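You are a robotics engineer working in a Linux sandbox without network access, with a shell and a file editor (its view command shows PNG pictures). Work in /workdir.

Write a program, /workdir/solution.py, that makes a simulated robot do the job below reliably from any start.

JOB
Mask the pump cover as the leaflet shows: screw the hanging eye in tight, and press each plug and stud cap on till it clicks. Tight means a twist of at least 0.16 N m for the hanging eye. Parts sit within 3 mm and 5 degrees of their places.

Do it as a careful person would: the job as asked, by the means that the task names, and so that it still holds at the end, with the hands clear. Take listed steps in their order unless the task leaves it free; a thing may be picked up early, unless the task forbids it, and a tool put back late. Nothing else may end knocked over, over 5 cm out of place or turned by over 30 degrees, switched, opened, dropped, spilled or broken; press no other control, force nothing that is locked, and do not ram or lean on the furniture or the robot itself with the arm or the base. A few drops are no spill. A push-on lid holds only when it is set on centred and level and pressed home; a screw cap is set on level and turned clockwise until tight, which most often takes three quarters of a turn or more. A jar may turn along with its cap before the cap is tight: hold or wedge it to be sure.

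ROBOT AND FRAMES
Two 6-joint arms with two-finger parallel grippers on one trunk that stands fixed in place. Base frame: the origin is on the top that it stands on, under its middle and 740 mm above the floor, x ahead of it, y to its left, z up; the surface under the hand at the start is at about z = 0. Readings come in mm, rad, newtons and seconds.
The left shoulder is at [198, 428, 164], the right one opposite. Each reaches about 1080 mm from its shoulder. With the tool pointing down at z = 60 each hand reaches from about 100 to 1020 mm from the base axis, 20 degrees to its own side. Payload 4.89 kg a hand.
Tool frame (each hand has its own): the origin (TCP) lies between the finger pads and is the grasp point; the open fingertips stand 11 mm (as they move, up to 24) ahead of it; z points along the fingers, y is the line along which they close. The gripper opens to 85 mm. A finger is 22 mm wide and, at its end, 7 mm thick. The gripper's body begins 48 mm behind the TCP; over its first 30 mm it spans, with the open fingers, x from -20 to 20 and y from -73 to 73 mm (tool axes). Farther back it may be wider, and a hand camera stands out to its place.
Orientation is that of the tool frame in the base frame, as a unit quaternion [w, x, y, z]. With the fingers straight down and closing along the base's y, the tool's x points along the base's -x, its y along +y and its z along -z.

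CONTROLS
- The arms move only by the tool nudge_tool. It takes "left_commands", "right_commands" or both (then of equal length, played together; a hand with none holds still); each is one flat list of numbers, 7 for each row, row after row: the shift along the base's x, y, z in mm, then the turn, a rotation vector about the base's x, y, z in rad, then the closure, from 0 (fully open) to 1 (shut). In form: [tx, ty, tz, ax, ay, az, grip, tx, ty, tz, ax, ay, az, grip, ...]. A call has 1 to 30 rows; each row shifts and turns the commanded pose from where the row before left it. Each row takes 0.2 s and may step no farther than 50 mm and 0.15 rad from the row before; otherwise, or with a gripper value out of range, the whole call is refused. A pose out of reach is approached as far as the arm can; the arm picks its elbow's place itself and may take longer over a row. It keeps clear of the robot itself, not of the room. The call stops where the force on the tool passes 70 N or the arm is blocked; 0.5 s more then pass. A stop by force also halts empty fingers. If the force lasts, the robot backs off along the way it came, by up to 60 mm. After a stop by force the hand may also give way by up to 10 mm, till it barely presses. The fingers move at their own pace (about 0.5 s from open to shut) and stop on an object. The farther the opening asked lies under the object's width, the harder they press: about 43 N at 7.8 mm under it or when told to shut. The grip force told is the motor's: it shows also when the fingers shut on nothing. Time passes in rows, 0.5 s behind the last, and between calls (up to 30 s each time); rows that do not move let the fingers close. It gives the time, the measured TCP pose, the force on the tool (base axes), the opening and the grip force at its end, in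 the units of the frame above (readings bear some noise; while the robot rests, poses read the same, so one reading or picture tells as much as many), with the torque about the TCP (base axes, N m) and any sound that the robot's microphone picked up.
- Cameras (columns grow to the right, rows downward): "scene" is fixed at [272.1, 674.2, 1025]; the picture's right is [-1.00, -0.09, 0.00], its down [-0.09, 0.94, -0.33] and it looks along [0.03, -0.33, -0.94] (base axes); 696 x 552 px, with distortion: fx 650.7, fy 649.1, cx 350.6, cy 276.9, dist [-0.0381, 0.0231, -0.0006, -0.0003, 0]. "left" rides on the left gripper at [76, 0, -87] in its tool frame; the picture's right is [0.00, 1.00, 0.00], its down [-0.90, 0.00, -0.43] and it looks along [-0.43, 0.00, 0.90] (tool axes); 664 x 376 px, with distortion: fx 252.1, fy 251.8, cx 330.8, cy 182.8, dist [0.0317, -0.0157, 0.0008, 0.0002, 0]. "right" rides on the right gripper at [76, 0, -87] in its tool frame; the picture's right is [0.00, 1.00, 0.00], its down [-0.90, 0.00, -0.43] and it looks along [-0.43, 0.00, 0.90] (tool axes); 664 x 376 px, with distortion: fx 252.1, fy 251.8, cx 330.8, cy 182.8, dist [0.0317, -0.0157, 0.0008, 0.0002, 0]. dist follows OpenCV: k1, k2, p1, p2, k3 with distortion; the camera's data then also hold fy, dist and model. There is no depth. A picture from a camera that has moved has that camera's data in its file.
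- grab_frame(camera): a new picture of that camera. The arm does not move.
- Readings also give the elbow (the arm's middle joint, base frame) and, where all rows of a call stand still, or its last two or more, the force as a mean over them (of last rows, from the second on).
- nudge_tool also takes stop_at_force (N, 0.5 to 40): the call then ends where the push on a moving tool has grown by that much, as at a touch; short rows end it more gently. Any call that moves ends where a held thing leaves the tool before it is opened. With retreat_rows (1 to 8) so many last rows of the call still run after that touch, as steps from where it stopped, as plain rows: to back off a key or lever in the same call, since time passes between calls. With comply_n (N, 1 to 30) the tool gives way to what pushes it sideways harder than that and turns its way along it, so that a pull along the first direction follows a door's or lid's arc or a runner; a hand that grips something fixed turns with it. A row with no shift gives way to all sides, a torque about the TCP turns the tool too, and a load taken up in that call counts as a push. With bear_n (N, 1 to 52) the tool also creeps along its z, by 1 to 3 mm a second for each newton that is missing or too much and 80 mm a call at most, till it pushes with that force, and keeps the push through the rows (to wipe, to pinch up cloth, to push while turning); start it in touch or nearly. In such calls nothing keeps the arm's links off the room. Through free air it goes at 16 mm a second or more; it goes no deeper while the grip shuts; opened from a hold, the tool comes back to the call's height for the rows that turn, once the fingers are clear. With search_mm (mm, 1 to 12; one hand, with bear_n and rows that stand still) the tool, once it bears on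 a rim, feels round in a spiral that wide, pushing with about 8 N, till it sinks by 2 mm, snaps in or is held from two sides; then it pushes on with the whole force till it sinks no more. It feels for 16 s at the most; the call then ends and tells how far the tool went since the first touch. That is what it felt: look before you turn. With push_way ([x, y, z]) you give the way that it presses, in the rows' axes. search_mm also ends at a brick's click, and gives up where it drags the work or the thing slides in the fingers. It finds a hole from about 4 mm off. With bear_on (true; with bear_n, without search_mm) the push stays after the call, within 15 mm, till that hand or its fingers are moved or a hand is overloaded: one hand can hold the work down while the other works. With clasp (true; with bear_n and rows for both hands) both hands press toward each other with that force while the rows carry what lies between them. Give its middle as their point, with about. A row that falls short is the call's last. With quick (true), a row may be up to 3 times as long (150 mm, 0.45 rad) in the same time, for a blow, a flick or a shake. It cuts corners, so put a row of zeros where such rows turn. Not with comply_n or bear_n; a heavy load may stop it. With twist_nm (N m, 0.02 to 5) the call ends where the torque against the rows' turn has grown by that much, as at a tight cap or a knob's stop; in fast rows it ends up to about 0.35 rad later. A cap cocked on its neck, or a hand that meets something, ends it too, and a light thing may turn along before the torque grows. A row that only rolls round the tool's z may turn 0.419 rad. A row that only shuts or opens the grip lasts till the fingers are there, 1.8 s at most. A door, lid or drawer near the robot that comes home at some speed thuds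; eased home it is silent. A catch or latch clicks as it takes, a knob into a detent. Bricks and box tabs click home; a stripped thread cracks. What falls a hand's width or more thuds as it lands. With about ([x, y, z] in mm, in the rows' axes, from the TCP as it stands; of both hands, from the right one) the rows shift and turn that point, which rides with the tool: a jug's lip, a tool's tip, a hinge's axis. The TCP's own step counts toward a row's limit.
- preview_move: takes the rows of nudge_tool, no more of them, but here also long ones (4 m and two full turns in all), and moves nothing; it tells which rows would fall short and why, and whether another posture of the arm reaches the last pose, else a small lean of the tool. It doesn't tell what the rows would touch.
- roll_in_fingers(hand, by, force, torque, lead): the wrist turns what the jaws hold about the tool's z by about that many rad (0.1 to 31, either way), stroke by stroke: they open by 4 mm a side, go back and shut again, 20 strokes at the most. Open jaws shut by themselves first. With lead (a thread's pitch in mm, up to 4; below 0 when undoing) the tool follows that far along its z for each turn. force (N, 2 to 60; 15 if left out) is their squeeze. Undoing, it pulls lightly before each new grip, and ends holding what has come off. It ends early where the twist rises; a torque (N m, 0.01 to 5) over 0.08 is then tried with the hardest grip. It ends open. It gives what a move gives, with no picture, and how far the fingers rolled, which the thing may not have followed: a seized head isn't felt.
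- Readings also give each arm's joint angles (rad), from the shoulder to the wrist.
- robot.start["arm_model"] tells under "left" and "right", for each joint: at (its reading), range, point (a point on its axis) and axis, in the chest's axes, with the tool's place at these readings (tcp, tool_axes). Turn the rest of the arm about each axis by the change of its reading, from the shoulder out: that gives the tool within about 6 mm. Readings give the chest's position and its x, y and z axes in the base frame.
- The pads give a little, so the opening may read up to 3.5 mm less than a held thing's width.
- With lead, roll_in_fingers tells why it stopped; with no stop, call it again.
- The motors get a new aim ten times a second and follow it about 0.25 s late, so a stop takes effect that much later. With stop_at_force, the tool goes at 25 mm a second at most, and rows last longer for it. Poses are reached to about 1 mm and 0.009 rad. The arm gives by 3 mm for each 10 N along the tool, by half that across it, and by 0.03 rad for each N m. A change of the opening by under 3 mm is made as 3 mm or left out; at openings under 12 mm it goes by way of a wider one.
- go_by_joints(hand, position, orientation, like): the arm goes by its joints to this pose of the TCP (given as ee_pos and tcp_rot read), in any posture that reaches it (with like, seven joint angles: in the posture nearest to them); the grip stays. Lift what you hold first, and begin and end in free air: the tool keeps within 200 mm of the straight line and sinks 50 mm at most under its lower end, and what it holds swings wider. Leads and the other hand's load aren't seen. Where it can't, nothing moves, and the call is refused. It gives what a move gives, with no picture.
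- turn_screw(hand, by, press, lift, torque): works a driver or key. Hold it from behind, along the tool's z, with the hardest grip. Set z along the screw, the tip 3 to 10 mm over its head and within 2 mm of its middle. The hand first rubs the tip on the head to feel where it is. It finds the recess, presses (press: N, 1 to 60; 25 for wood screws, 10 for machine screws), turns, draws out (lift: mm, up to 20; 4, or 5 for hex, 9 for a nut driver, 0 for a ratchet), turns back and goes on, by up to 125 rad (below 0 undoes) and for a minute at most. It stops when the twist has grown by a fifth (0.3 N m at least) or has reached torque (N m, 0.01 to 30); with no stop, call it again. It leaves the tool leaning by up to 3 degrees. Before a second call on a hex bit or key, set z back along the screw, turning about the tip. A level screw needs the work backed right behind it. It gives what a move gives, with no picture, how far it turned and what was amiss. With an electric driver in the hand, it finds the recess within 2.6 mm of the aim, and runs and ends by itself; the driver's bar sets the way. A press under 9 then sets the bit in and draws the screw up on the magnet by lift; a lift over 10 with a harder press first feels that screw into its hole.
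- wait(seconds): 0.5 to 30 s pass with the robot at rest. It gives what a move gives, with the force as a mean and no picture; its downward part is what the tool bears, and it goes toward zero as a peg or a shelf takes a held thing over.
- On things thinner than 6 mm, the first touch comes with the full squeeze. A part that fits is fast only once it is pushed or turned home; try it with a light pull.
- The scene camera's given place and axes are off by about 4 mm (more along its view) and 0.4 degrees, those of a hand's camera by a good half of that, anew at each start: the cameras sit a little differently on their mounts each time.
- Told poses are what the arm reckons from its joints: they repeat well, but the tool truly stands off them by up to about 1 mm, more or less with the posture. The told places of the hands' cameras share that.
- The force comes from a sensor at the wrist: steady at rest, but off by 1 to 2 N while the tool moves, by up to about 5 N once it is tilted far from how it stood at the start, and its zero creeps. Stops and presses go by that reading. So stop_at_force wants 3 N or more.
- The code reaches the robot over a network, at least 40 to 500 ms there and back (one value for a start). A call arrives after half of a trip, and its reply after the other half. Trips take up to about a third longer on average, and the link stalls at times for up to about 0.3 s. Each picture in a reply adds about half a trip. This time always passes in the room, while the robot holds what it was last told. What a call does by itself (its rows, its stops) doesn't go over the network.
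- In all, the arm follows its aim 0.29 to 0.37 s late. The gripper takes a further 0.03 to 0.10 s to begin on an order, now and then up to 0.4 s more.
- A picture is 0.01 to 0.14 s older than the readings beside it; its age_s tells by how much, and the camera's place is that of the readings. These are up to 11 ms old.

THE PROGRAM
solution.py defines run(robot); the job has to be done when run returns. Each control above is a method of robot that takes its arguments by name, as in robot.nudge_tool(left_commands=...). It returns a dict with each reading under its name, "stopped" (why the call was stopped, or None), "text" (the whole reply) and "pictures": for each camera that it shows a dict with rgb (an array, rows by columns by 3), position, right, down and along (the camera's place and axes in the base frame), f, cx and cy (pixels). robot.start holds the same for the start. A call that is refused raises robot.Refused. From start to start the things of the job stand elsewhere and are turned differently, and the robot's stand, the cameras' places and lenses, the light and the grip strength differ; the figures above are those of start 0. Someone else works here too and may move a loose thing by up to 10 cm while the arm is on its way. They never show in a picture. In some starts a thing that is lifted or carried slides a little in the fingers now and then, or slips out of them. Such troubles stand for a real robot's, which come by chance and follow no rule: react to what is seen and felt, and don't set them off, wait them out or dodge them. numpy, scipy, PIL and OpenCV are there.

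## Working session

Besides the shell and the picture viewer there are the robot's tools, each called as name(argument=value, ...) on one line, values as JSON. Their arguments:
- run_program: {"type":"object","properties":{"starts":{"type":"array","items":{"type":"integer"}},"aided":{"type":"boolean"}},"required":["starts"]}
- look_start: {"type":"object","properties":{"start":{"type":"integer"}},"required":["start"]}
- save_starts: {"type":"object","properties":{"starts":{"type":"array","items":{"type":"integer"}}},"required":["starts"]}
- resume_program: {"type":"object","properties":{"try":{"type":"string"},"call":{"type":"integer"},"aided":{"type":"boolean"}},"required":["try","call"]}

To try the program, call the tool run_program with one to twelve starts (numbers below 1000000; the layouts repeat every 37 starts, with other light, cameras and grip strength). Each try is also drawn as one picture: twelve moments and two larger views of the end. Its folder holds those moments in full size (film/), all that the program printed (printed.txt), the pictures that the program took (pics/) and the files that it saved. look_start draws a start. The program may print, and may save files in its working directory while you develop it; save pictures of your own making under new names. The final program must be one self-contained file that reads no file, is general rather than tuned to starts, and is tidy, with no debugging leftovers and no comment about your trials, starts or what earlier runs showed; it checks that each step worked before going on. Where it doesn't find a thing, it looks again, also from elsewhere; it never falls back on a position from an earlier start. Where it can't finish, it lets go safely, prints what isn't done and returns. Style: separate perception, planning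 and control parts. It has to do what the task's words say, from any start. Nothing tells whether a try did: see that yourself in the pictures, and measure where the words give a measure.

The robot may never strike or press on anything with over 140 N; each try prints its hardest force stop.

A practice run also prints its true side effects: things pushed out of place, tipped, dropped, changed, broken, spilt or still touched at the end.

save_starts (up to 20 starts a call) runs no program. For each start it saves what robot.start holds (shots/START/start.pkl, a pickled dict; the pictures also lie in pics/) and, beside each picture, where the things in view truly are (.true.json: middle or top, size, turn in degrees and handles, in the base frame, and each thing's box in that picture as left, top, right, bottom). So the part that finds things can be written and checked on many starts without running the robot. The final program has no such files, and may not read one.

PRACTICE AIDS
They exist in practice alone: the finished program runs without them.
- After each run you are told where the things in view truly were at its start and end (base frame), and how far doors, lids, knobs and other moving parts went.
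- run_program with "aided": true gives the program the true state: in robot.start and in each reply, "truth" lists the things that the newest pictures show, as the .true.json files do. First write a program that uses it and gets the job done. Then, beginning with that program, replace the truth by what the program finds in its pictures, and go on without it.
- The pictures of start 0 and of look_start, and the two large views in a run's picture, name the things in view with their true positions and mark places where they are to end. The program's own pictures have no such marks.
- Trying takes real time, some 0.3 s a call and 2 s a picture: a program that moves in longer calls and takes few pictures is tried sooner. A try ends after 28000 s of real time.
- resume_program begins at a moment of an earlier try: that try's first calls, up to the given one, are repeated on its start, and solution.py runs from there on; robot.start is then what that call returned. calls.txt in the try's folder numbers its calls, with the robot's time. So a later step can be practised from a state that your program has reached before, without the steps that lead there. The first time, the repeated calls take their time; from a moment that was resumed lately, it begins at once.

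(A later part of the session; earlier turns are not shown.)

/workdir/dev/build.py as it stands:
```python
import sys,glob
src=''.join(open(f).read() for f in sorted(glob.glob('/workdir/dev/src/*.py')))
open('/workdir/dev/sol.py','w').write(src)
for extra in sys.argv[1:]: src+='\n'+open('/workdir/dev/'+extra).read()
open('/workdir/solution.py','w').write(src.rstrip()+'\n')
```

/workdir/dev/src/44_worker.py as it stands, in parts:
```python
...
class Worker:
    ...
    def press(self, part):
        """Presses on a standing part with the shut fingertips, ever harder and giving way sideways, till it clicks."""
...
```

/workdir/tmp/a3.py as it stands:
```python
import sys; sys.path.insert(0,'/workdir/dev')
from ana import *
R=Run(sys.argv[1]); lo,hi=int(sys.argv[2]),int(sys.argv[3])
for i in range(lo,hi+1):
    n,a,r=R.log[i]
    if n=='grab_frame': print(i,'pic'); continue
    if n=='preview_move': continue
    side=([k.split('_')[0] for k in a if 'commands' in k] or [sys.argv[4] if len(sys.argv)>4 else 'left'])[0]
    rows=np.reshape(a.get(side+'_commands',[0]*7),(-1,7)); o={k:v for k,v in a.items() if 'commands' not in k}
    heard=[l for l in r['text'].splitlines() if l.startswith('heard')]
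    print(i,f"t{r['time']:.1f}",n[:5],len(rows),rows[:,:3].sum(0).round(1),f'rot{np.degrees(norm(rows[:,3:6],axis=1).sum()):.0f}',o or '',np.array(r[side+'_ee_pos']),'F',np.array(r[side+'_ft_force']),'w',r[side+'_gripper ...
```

```bash
cd /workdir && export OMP_NUM_THREADS=1
grep -B4 -A7 "!! press" runs/042_start125/trace.txt | grep -v review | cut -c1-130; c=$(grep "!! press" runs/042_start125/trace.txt | sed 's/\[\([0-9]*\)\].*/\1/'); python3 tmp/a3.py 042_125 $((c-7)) $((c+1)) right | cut -c1-170; grep "stroke" runs/042_start125/trace.txt | tail -2; echo; grep -B3 -A3 "!! hover" runs/042_start68/trace.txt | cut -c1-130
```

```text
[426] fit_cover d[ 0.4 -1.  -0. ] 0.12 s0.71 n367 
[426] standing_part <blue [ 179.4 -261.7   42.8] az8 el88 s0.78 l1.00> d[-0.7 -0.4 -0.1] 
[426] pressing right [ 178.4 -267.7   83.5] m-0.4 lean-8 
[426] pressing right [ 178.4 -267.7   83.5] m-0.4 lean-8 
[435] !! press a move fell short: stopped in row 3 (right hand): the force on the tool passed its limit at 70 N (the readings are 
[445] fit_cover d[-0.1  0.  -0. ] 0.01 s0.70 n388 
[445] standing_part <blue [ 179.1 -261.4   41.6] az6 el88 s0.76 l1.00> d[-1.  -0.1 -1.3] 
[445] taking right <green [ 518.8 -417.9    7. ] az132 el0 s0.76 l0.61> direct tilt-45 slant45 w14/26 m15.7 (7s)
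[454] inspect <green [ 518.1 -417.2    7. ] az133 el0 s0.83 l0.63> 
[454] taking right <green [ 518.1 -417.2    7. ] az133 el0 s0.83 l0.63> direct tilt-45 slant45 w14/26 m15.7 (4s)
[461] pick w11.2 
428 t693.0 nudge 14 [-105.8  -38.2   49.7] rot97  [ 178.  -267.5  127.7] F [ 1.4  1.1 -0.4] w 0.0 
429 t695.3 nudge 8 [  0.1  -0.  -35.8] rot0 {'stop_at_force': 6} [ 178.  -267.6   91.8] F [ 1.   0.4 -0.1] w 0.0 
430 t696.4 wait 1 [0 0 0] rot0 {'seconds': 0.5} [ 178.  -267.6   91.8] F [ 1.1  0.5 -0.1] w 0.0 
431 t700.0 nudge 17 [  0.   0. -13.] rot0 {'stop_at_force': 4} [ 177.8 -267.9   83.2] F [1.4 1.2 0.1] w 0.0 stopped in row 15 (right hand): the force on the t
432 t701.3 nudge 3 [ 0.   0.1 -2.4] rot0  [ 178.  -267.6   83.1] F [0.3 0.6 5.5] w 0.0 
433 t702.6 nudge 3 [-0.1  0.  -2.4] rot0  [ 178.3 -267.    83. ] F [-2.1 -0.7 11.9] w 0.0 
434 t703.9 nudge 3 [-0.4 -0.1 -2.4] rot0  [ 178.5 -266.9   82.6] F [-2.2  1.1 19.4] w 0.0 
435 t705.4 nudge 3 [-0.4  0.1 -2.4] rot0  [ 178.8 -266.4   82. ] F [ 1.   1.  -0.5] w 0.0 stopped in row 3 (right hand): the force on the to heard: snap
436 t706.5 wait 1 [0 0 0] rot0 {'seconds': 0.5} [ 178.8 -266.4   82.2] F [ 1.   1.2 -0.7] w 0.0 
[250] stroke 0.0 pull[-0.2 -0.2 -0.3] -0.02 -0.03 0.00 0.01 
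[262] stroke 0.1980015472067731 pull[ 0.5 -0.2  0.6] 0.21 0.18 -0.04 -0.02 

[496] no way right [ 19.8 284.6  71.9]
[496] taking right <green [ 15.5 288.1   7. ] az36 el0 s0.70 l0.66> relay tilt-24 slant84 w31/43 m7.9 axial (6s)
[501] no way right [ 32.4 274.4  68.2]
[501] !! hover_over no free way for the arm
[505] taking left <green [ 15.5 288.1   7. ] az36 el0 s0.70 l0.66> DRAG [ 14.3 270.9  39.8] by[-18.   0.   0.] lean54 m52.9 (24s)
[522] fit_cover d[ 0.4 -0.2 -0. ] 0.04 s0.76 n1136 
[522] calibrate [315.6 276.4  -0. ] yaw-124.35 s0.76 n1136 mount[-0.7 -1.2  0.7] 
```

```bash
cd /workdir && export OMP_NUM_THREADS=1 && python3 dev/build.py && python3 tmp/lint.py | tail -1 && grep -n -i "open(\|pickle\|truth\|imwrite\|start [0-9]\|trial\|debug\|todo" solution.py; grep -n "print(" solution.py | cut -c1-130; cp solution.py keep/solution_v43.py; md5sum solution.py
```

```text
lines 2332 long 0 >120 0
2099:                    print(f"The hanging eye is tight, at {twist:.2f} N m.")
2174:                print(f"Setback: {failure}.")
2320:            print(f"The hand could not withdraw: {failure}.")
2323:                print(f"Not done: {len(self.scene.free_seats(kind))} x {kind.name}.")
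2331:        print(f"Giving up: {failure}.")
dafea313e7064de594e854c4c6a8167f  solution.py
```

run_program(starts=[135,136,166,2001,2004,2007,2010,2013,2019,2025,2028,2031])

```text
start 135: the program ran to its end; ended at 1187 s after 642 calls; force stops 0; side effects: none; picture: runs/043_start135/film.png
truly, at the start (base frame, mm): pump cover middle [281.0, 325.0, 25.0], turned -52.0 degrees; large plug middle [183.0, 500.0, 17.0], turned -165.0 degrees; small plug middle [612.0, 322.0, 7.0], turned -116.0 degrees; small plug middle [274.0, 117.0, 7.0], turned 61.0 degrees; stud cap middle [53.0, 169.0, 7.0], turned 5.0 degrees; stud cap middle [186.0, 28.0, 7.0], turned -173.0 degrees; stud cap middle [83.0, 233.0, 7.0], turned 20.0 degrees; stud cap middle [385.0, 209.0, 7.0], turned -65.0 degrees; hanging eye middle [579.0, 493.0, 8.0], turned -7.0 degrees; leaflet middle [486.0, 32.0, 133.0], turned -132.0 degrees; plug block middle [487.0, 455.0, 11.0], turned -134.0 degrees
truly, at the end (base frame, mm): pump cover middle [281.0, 325.0, 25.0], turned -52.0 degrees; large plug middle [272.0, 318.0, 53.0], turned 173.0 degrees; small plug middle [323.0, 272.0, 42.0], turned -92.0 degrees; small plug middle [239.0, 378.0, 42.0], turned -87.0 degrees; stud cap middle [294.0, 226.0, 30.0], turned 105.0 degrees; stud cap middle [268.0, 424.0, 30.0], turned -35.0 degrees; stud cap middle [188.0, 361.0, 30.0], turned -20.0 degrees; stud cap middle [374.0, 289.0, 30.0], turned 170.0 degrees; hanging eye middle [322.0, 357.0, 45.0], turned 8.0 degrees; plug block middle [487.0, 455.0, 11.0], turned -134.0 degrees; peg board middle [133.0, 124.0, 11.0], turned -118.0 degrees; leaflet middle [486.0, 32.0, 133.0], turned -132.0 degrees
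The hanging eye is tight, at 0.24 N m.
Setback: the fingers missed the stud cap.

start 136: the program ran to its end; ended at 980 s after 538 calls; force stops 0; side effects: none; picture: runs/043_start136/film.png
truly, at the start (base frame, mm): pump cover middle [343.0, 175.0, 25.0], turned 48.0 degrees; large plug middle [242.0, 452.0, 17.0], turned -106.0 degrees; small plug middle [390.0, 369.0, 7.0], turned 2.0 degrees; small plug middle [285.0, 302.0, 7.0], turned 113.0 degrees; stud cap middle [103.0, -55.0, 7.0], turned -94.0 degrees; stud cap middle [207.0, 8.0, 7.0], turned -80.0 degrees; stud cap middle [255.0, 54.0, 7.0], turned 28.0 degrees; stud cap middle [245.0, 347.0, 7.0], turned -131.0 degrees; hanging eye middle [574.0, 424.0, 8.0], turned 81.0 degrees; leaflet middle [467.0, 11.0, 133.0], turned -137.0 degrees; peg board middle [124.0, 67.0, 11.0], turned -135.0 degrees; plug block middle [514.0, 340.0, 11.0], turned -143.0 degrees
truly, at the end (base frame, mm): pump cover middle [341.0, 175.0, 25.0], turned 48.0 degrees; large plug middle [350.0, 167.0, 53.0], turned 151.0 degrees; small plug middle [386.0, 226.0, 42.0], turned 29.0 degrees; small plug middle [295.0, 125.0, 42.0], turned 174.0 degrees; stud cap middle [436.0, 206.0, 30.0], turned 77.0 degrees; stud cap middle [245.0, 145.0, 30.0], turned 15.0 degrees; stud cap middle [360.0, 273.0, 30.0], turned 60.0 degrees; stud cap middle [321.0, 77.0, 30.0], turned -118.0 degrees; hanging eye middle [302.0, 210.0, 45.0], turned -4.0 degrees; plug block middle [514.0, 340.0, 11.0], turned -143.0 degrees; leaflet middle [467.0, 11.0, 133.0], turned -137.0 degrees; peg board middle [124.0, 67.0, 11.0], turned -135.0 degrees
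The hanging eye is tight, at 0.26 N m.
Setback: the stud cap has moved.

start 166: the program ran to its end; ended at 1067 s after 619 calls; force stops 0; side effects: none; picture: runs/043_start166/film.png
truly, at the start (base frame, mm): pump cover middle [283.0, 283.0, 25.0], turned -135.0 degrees; large plug middle [476.0, 333.0, 17.0], turned 95.0 degrees; small plug middle [627.0, 448.0, 7.0], turned -16.0 degrees; small plug middle [255.0, 470.0, 7.0], turned -12.0 degrees; stud cap middle [74.0, 152.0, 19.0], turned -44.0 degrees; stud cap middle [170.0, 9.0, 7.0], turned 45.0 degrees; stud cap middle [136.0, 83.0, 12.0], turned -88.0 degrees; stud cap middle [227.0, 373.0, 7.0], turned 15.0 degrees; hanging eye middle [358.0, 201.0, 8.0], turned 118.0 degrees; leaflet middle [445.0, 66.0, 133.0], turned -133.0 degrees; plug block middle [431.0, 446.0, 11.0], turned -135.0 degrees
truly, at the end (base frame, mm): pump cover middle [282.0, 283.0, 25.0], turned -135.0 degrees; large plug middle [274.0, 291.0, 53.0], turned 51.0 degrees; small plug middle [331.0, 331.0, 42.0], turned 67.0 degrees; small plug middle [234.0, 235.0, 42.0], turned -97.0 degrees; stud cap middle [257.0, 186.0, 30.0], turned -148.0 degrees; stud cap middle [307.0, 380.0, 30.0], turned 18.0 degrees; stud cap middle [185.0, 259.0, 30.0], turned 107.0 degrees; stud cap middle [379.0, 307.0, 30.0], turned 32.0 degrees; hanging eye middle [319.0, 246.0, 45.0], turned -48.0 degrees; plug block middle [431.0, 446.0, 11.0], turned -135.0 degrees; leaflet middle [445.0, 66.0, 133.0], turned -133.0 degrees; peg board middle [86.0, 136.0, 11.0], turned -137.0 degrees
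The hanging eye is tight, at 0.20 N m.
Setback: the part slipped out of the fingers.

start 2001: the program ran to its end; ended at 1463 s after 741 calls; force stops 0; side effects: none; picture: runs/043_start2001/film.png
truly, at the start (base frame, mm): pump cover middle [277.0, 255.0, 25.0], turned 43.0 degrees; large plug middle [590.0, 423.0, 17.0], turned -156.0 degrees; small plug middle [511.0, 332.0, 7.0], turned -116.0 degrees; small plug middle [498.0, 471.0, 7.0], turned -2.0 degrees; stud cap middle [322.0, 147.0, 7.0], turned 118.0 degrees; stud cap middle [126.0, 313.0, 7.0], turned 14.0 degrees; stud cap middle [213.0, 354.0, 7.0], turned -2.0 degrees; hanging eye middle [296.0, 577.0, 8.0], turned 151.0 degrees; leaflet middle [523.0, 88.0, 133.0], turned -151.0 degrees; plug block middle [360.0, 519.0, 11.0], turned -116.0 degrees
truly, at the end (base frame, mm): pump cover middle [277.0, 256.0, 25.0], turned 43.0 degrees; large plug middle [285.0, 247.0, 53.0], turned -144.0 degrees; small plug middle [227.0, 209.0, 42.0], turned -85.0 degrees; small plug middle [327.0, 302.0, 42.0], turned 68.0 degrees; stud cap middle [248.0, 160.0, 30.0], turned -120.0 degrees; stud cap middle [179.0, 235.0, 30.0], turned -133.0 degrees; stud cap middle [375.0, 277.0, 30.0], turned 86.0 degrees; stud cap middle [305.0, 352.0, 30.0], turned 148.0 degrees; hanging eye middle [242.0, 294.0, 45.0], turned -132.0 degrees; plug block middle [360.0, 519.0, 11.0], turned -116.0 degrees; leaflet middle [523.0, 88.0, 133.0], turned -151.0 degrees; peg board middle [45.0, 190.0, 11.0], turned -164.0 degrees
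The hanging eye is tight, at 0.24 N m.
Setback: the part slipped out of the fingers.

start 2004: the program ran to its end; ended at 1126 s after 604 calls; force stops 0; side effects: none; picture: runs/043_start2004/film.png
truly, at the start (base frame, mm): pump cover middle [266.0, -274.0, 25.0], turned -45.0 degrees; large plug middle [216.0, -396.0, 17.0], turned -173.0 degrees; small plug middle [223.0, -85.0, 7.0], turned 161.0 degrees; small plug middle [130.0, 11.0, 7.0], turned 118.0 degrees; stud cap middle [453.0, -311.0, 7.0], turned 108.0 degrees; stud cap middle [468.0, -362.0, 19.0], turned -17.0 degrees; stud cap middle [426.0, -256.0, 7.0], turned -31.0 degrees; stud cap middle [364.0, -525.0, 7.0], turned 50.0 degrees; hanging eye middle [312.0, -131.0, 8.0], turned 122.0 degrees; leaflet middle [464.0, -30.0, 133.0], turned -42.0 degrees
truly, at the end (base frame, mm): pump cover middle [265.0, -273.0, 25.0], turned -44.0 degrees; large plug middle [257.0, -282.0, 53.0], turned -174.0 degrees; small plug middle [314.0, -321.0, 42.0], turned -97.0 degrees; small plug middle [216.0, -226.0, 42.0], turned 61.0 degrees; stud cap middle [168.0, -250.0, 30.0], turned 28.0 degrees; stud cap middle [362.0, -297.0, 30.0], turned 18.0 degrees; stud cap middle [239.0, -177.0, 30.0], turned -139.0 degrees; stud cap middle [291.0, -370.0, 30.0], turned -79.0 degrees; hanging eye middle [301.0, -236.0, 45.0], turned -111.0 degrees; plug block middle [120.0, -134.0, 11.0], turned -45.0 degrees; leaflet middle [464.0, -30.0, 133.0], turned -42.0 degrees; peg board middle [482.0, -441.0, 11.0], turned -38.0 degrees
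The hanging eye is tight, at 0.25 N m.
Setback: the part slipped out of the fingers.
Setback: the part slipped out of the fingers.

start 2007: the program ran to its end; ended at 1029 s after 622 calls; force stops 0; side effects: none; picture: runs/043_start2007/film.png
truly, at the start (base frame, mm): pump cover middle [239.0, 316.0, 25.0], turned -116.0 degrees; large plug middle [483.0, 555.0, 17.0], turned -127.0 degrees; small plug middle [479.0, 350.0, 7.0], turned 16.0 degrees; small plug middle [305.0, 533.0, 7.0], turned -55.0 degrees; stud cap middle [280.0, 139.0, 7.0], turned -172.0 degrees; stud cap middle [144.0, 109.0, 7.0], turned -57.0 degrees; stud cap middle [105.0, 2.0, 7.0], turned -135.0 degrees; hanging eye middle [576.0, 427.0, 8.0], turned -17.0 degrees; leaflet middle [382.0, 37.0, 133.0], turned -131.0 degrees; plug block middle [431.0, 445.0, 11.0], turned -135.0 degrees
truly, at the end (base frame, mm): pump cover middle [239.0, 316.0, 25.0], turned -116.0 degrees; large plug middle [228.0, 322.0, 53.0], turned 171.0 degrees; small plug middle [210.0, 255.0, 42.0], turned -104.0 degrees; small plug middle [269.0, 378.0, 42.0], turned 23.0 degrees; stud cap middle [248.0, 217.0, 30.0], turned 0.0 degrees; stud cap middle [322.0, 372.0, 30.0], turned -133.0 degrees; stud cap middle [156.0, 261.0, 30.0], turned -71.0 degrees; stud cap middle [230.0, 416.0, 30.0], turned 77.0 degrees; hanging eye middle [286.0, 294.0, 45.0], turned -31.0 degrees; plug block middle [431.0, 445.0, 11.0], turned -135.0 degrees; peg board middle [86.0, 152.0, 11.0], turned -142.0 degrees; leaflet middle [382.0, 37.0, 133.0], turned -131.0 degrees
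The hanging eye is tight, at 0.27 N m.

start 2010: the program ran to its end; ended at 804 s after 500 calls; force stops 0; side effects: none; picture: runs/043_start2010/film.png
truly, at the start (base frame, mm): pump cover middle [283.0, 212.0, 25.0], turned -135.0 degrees; large plug middle [590.0, 333.0, 17.0], turned 2.0 degrees; small plug middle [242.0, 348.0, 7.0], turned 19.0 degrees; small plug middle [467.0, 196.0, 7.0], turned -172.0 degrees; stud cap middle [232.0, 57.0, 7.0], turned 117.0 degrees; stud cap middle [390.0, 177.0, 7.0], turned 179.0 degrees; stud cap middle [164.0, -60.0, 7.0], turned -66.0 degrees; hanging eye middle [408.0, 411.0, 36.0], turned -47.0 degrees; leaflet middle [534.0, 19.0, 133.0], turned -122.0 degrees; plug block middle [416.0, 371.0, 11.0], turned -135.0 degrees
truly, at the end (base frame, mm): pump cover middle [283.0, 212.0, 25.0], turned -135.0 degrees; large plug middle [274.0, 221.0, 53.0], turned 19.0 degrees; small plug middle [331.0, 260.0, 42.0], turned 52.0 degrees; small plug middle [235.0, 164.0, 42.0], turned -144.0 degrees; stud cap middle [308.0, 309.0, 30.0], turned 71.0 degrees; stud cap middle [186.0, 187.0, 30.0], turned 164.0 degrees; stud cap middle [258.0, 115.0, 30.0], turned -82.0 degrees; stud cap middle [380.0, 237.0, 30.0], turned 76.0 degrees; hanging eye middle [320.0, 175.0, 45.0], turned -98.0 degrees; peg board middle [124.0, 67.0, 11.0], turned -135.0 degrees; leaflet middle [534.0, 19.0, 133.0], turned -122.0 degrees; plug block middle [416.0, 371.0, 11.0], turned -135.0 degrees
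The hanging eye is tight, at 0.26 N m.

start 2013: the program ran to its end; ended at 1078 s after 641 calls; force stops 0; side effects: none; picture: runs/043_start2013/film.png
truly, at the start (base frame, mm): pump cover middle [283.0, 283.0, 25.0], turned -135.0 degrees; large plug middle [249.0, 523.0, 17.0], turned -80.0 degrees; small plug middle [445.0, 530.0, 7.0], turned -88.0 degrees; small plug middle [523.0, 550.0, 7.0], turned 13.0 degrees; stud cap middle [242.0, 382.0, 7.0], turned -121.0 degrees; stud cap middle [16.0, 84.0, 7.0], turned 24.0 degrees; stud cap middle [337.0, 171.0, 7.0], turned -73.0 degrees; hanging eye middle [552.0, 386.0, 8.0], turned -43.0 degrees; leaflet middle [494.0, 60.0, 133.0], turned -144.0 degrees
truly, at the end (base frame, mm): pump cover middle [283.0, 283.0, 25.0], turned -135.0 degrees; large plug middle [274.0, 292.0, 53.0], turned -79.0 degrees; small plug middle [234.0, 235.0, 42.0], turned -115.0 degrees; small plug middle [331.0, 331.0, 42.0], turned 58.0 degrees; stud cap middle [258.0, 186.0, 30.0], turned -152.0 degrees; stud cap middle [308.0, 380.0, 30.0], turned -166.0 degrees; stud cap middle [380.0, 307.0, 30.0], turned -21.0 degrees; stud cap middle [186.0, 259.0, 30.0], turned -63.0 degrees; hanging eye middle [319.0, 246.0, 45.0], turned -81.0 degrees; peg board middle [84.0, 154.0, 11.0], turned -161.0 degrees; leaflet middle [494.0, 60.0, 133.0], turned -144.0 degrees; plug block middle [463.0, 407.0, 11.0], turned -131.0 degrees
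The hanging eye is tight, at 0.26 N m.

start 2019: the program ran to its end; ended at 862 s after 528 calls; force stops 0; side effects: none; picture: runs/043_start2019/film.png
truly, at the start (base frame, mm): pump cover middle [316.0, 203.0, 25.0], turned 149.0 degrees; large plug middle [277.0, 403.0, 17.0], turned 15.0 degrees; small plug middle [502.0, 199.0, 7.0], turned 74.0 degrees; small plug middle [540.0, 448.0, 7.0], turned 17.0 degrees; stud cap middle [119.0, 204.0, 7.0], turned 159.0 degrees; stud cap middle [219.0, 28.0, 7.0], turned -171.0 degrees; stud cap middle [105.0, -56.0, 7.0], turned -104.0 degrees; stud cap middle [195.0, 299.0, 7.0], turned -43.0 degrees; hanging eye middle [488.0, 289.0, 8.0], turned 84.0 degrees; leaflet middle [497.0, -11.0, 133.0], turned -138.0 degrees; plug block middle [431.0, 375.0, 11.0], turned -135.0 degrees; peg board middle [135.0, 116.0, 11.0], turned -137.0 degrees
truly, at the end (base frame, mm): pump cover middle [316.0, 203.0, 25.0], turned 148.0 degrees; large plug middle [322.0, 213.0, 53.0], turned 13.0 degrees; small plug middle [374.0, 167.0, 42.0], turned -164.0 degrees; small plug middle [258.0, 238.0, 42.0], turned 35.0 degrees; stud cap middle [363.0, 114.0, 30.0], turned -101.0 degrees; stud cap middle [269.0, 291.0, 30.0], turned 56.0 degrees; stud cap middle [416.0, 201.0, 30.0], turned 89.0 degrees; stud cap middle [216.0, 204.0, 30.0], turned -89.0 degrees; hanging eye middle [289.0, 158.0, 45.0], turned -20.0 degrees; peg board middle [135.0, 116.0, 11.0], turned -137.0 degrees; plug block middle [431.0, 375.0, 11.0], turned -135.0 degrees; leaflet middle [497.0, -11.0, 133.0], turned -138.0 degrees
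The hanging eye is tight, at 0.22 N m.

start 2025: the program ran to its end; ended at 1256 s after 699 calls; force stops 0; side effects: none; picture: runs/043_start2025/film.png
truly, at the start (base frame, mm): pump cover middle [279.0, -217.0, 25.0], turned -48.0 degrees; large plug middle [-50.0, -95.0, 17.0], turned 33.0 degrees; small plug middle [132.0, -266.0, 7.0], turned -74.0 degrees; small plug middle [42.0, -267.0, 7.0], turned -26.0 degrees; stud cap middle [381.0, -171.0, 7.0], turned -48.0 degrees; stud cap middle [401.0, -382.0, 19.0], turned 36.0 degrees; stud cap middle [473.0, -250.0, 7.0], turned 135.0 degrees; hanging eye middle [290.0, -54.0, 8.0], turned 11.0 degrees; leaflet middle [472.0, 8.0, 133.0], turned -41.0 degrees; peg board middle [380.0, -448.0, 11.0], turned -71.0 degrees; plug block middle [120.0, -64.0, 11.0], turned -45.0 degrees
truly, at the end (base frame, mm): pump cover middle [279.0, -217.0, 25.0], turned -48.0 degrees; large plug middle [270.0, -225.0, 53.0], turned -92.0 degrees; small plug middle [233.0, -166.0, 42.0], turned 136.0 degrees; small plug middle [325.0, -267.0, 42.0], turned -75.0 degrees; stud cap middle [259.0, -119.0, 30.0], turned 88.0 degrees; stud cap middle [183.0, -187.0, 30.0], turned 113.0 degrees; stud cap middle [375.0, -246.0, 30.0], turned -82.0 degrees; stud cap middle [299.0, -315.0, 30.0], turned -74.0 degrees; hanging eye middle [317.0, -182.0, 45.0], turned -97.0 degrees; plug block middle [120.0, -64.0, 11.0], turned -45.0 degrees; peg board middle [380.0, -448.0, 11.0], turned -71.0 degrees; leaflet middle [472.0, 8.0, 133.0], turned -41.0 degrees
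The hanging eye is tight, at 0.23 N m.
Setback: no free way for the arm.

start 2028: the program ran to its end; ended at 1035 s after 601 calls; force stops 0; side effects: none; picture: runs/043_start2028/film.png
truly, at the start (base frame, mm): pump cover middle [283.0, 283.0, 25.0], turned -32.0 degrees; large plug middle [526.0, 307.0, 17.0], turned -1.0 degrees; small plug middle [592.0, 449.0, 7.0], turned 20.0 degrees; small plug middle [340.0, 436.0, 7.0], turned -5.0 degrees; stud cap middle [305.0, 71.0, 7.0], turned -12.0 degrees; stud cap middle [242.0, 8.0, 7.0], turned -21.0 degrees; stud cap middle [159.0, 92.0, 19.0], turned 10.0 degrees; hanging eye middle [477.0, 517.0, 8.0], turned -135.0 degrees; leaflet middle [548.0, 56.0, 133.0], turned -134.0 degrees; peg board middle [109.0, 141.0, 11.0], turned -171.0 degrees
truly, at the end (base frame, mm): pump cover middle [283.0, 283.0, 25.0], turned -32.0 degrees; large plug middle [276.0, 273.0, 53.0], turned -33.0 degrees; small plug middle [341.0, 247.0, 42.0], turned 34.0 degrees; small plug middle [225.0, 318.0, 42.0], turned 71.0 degrees; stud cap middle [383.0, 281.0, 30.0], turned 85.0 degrees; stud cap middle [329.0, 194.0, 30.0], turned -85.0 degrees; stud cap middle [236.0, 371.0, 30.0], turned 86.0 degrees; stud cap middle [183.0, 284.0, 30.0], turned -104.0 degrees; hanging eye middle [310.0, 327.0, 45.0], turned -144.0 degrees; leaflet middle [548.0, 56.0, 133.0], turned -134.0 degrees; plug block middle [467.0, 410.0, 11.0], turned -135.0 degrees; peg board middle [109.0, 141.0, 11.0], turned -171.0 degrees
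The hanging eye is tight, at 0.22 N m.
Setback: the part slipped out of the fingers.

start 2031: the program ran to its end; ended at 875 s after 540 calls; force stops 0; side effects: none; picture: runs/043_start2031/film.png
truly, at the start (base frame, mm): pump cover middle [283.0, 212.0, 25.0], turned -135.0 degrees; large plug middle [581.0, 332.0, 17.0], turned 143.0 degrees; small plug middle [371.0, 99.0, 7.0], turned 160.0 degrees; small plug middle [408.0, 163.0, 7.0], turned -164.0 degrees; stud cap middle [236.0, 302.0, 7.0], turned 117.0 degrees; stud cap middle [81.0, 155.0, 7.0], turned 2.0 degrees; stud cap middle [143.0, -23.0, 7.0], turned 23.0 degrees; stud cap middle [105.0, 107.0, 19.0], turned -61.0 degrees; hanging eye middle [532.0, 301.0, 8.0], turned -44.0 degrees; leaflet middle [491.0, -27.0, 133.0], turned -138.0 degrees; plug block middle [431.0, 375.0, 11.0], turned -135.0 degrees; peg board middle [124.0, 67.0, 11.0], turned -135.0 degrees
truly, at the end (base frame, mm): pump cover middle [283.0, 213.0, 25.0], turned -136.0 degrees; large plug middle [274.0, 222.0, 53.0], turned 114.0 degrees; small plug middle [234.0, 166.0, 42.0], turned 173.0 degrees; small plug middle [331.0, 261.0, 42.0], turned -83.0 degrees; stud cap middle [380.0, 237.0, 30.0], turned -22.0 degrees; stud cap middle [186.0, 190.0, 30.0], turned -120.0 degrees; stud cap middle [309.0, 310.0, 30.0], turned 1.0 degrees; stud cap middle [257.0, 117.0, 30.0], turned -78.0 degrees; hanging eye middle [319.0, 176.0, 45.0], turned -52.0 degrees; peg board middle [124.0, 67.0, 11.0], turned -135.0 degrees; leaflet middle [491.0, -27.0, 133.0], turned -138.0 degrees; plug block middle [431.0, 375.0, 11.0], turned -135.0 degrees
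The hanging eye is tight, at 0.25 N m.
```

```bash
cd /workdir && md5sum solution.py keep/solution_v43.py && python3 -m py_compile solution.py && wc -l solution.py && grep -n "open(\|truth\|np.load\|imread\|imwrite" solution.py | head
```

```text
dafea313e7064de594e854c4c6a8167f  solution.py
dafea313e7064de594e854c4c6a8167f  keep/solution_v43.py
2332 solution.py
```

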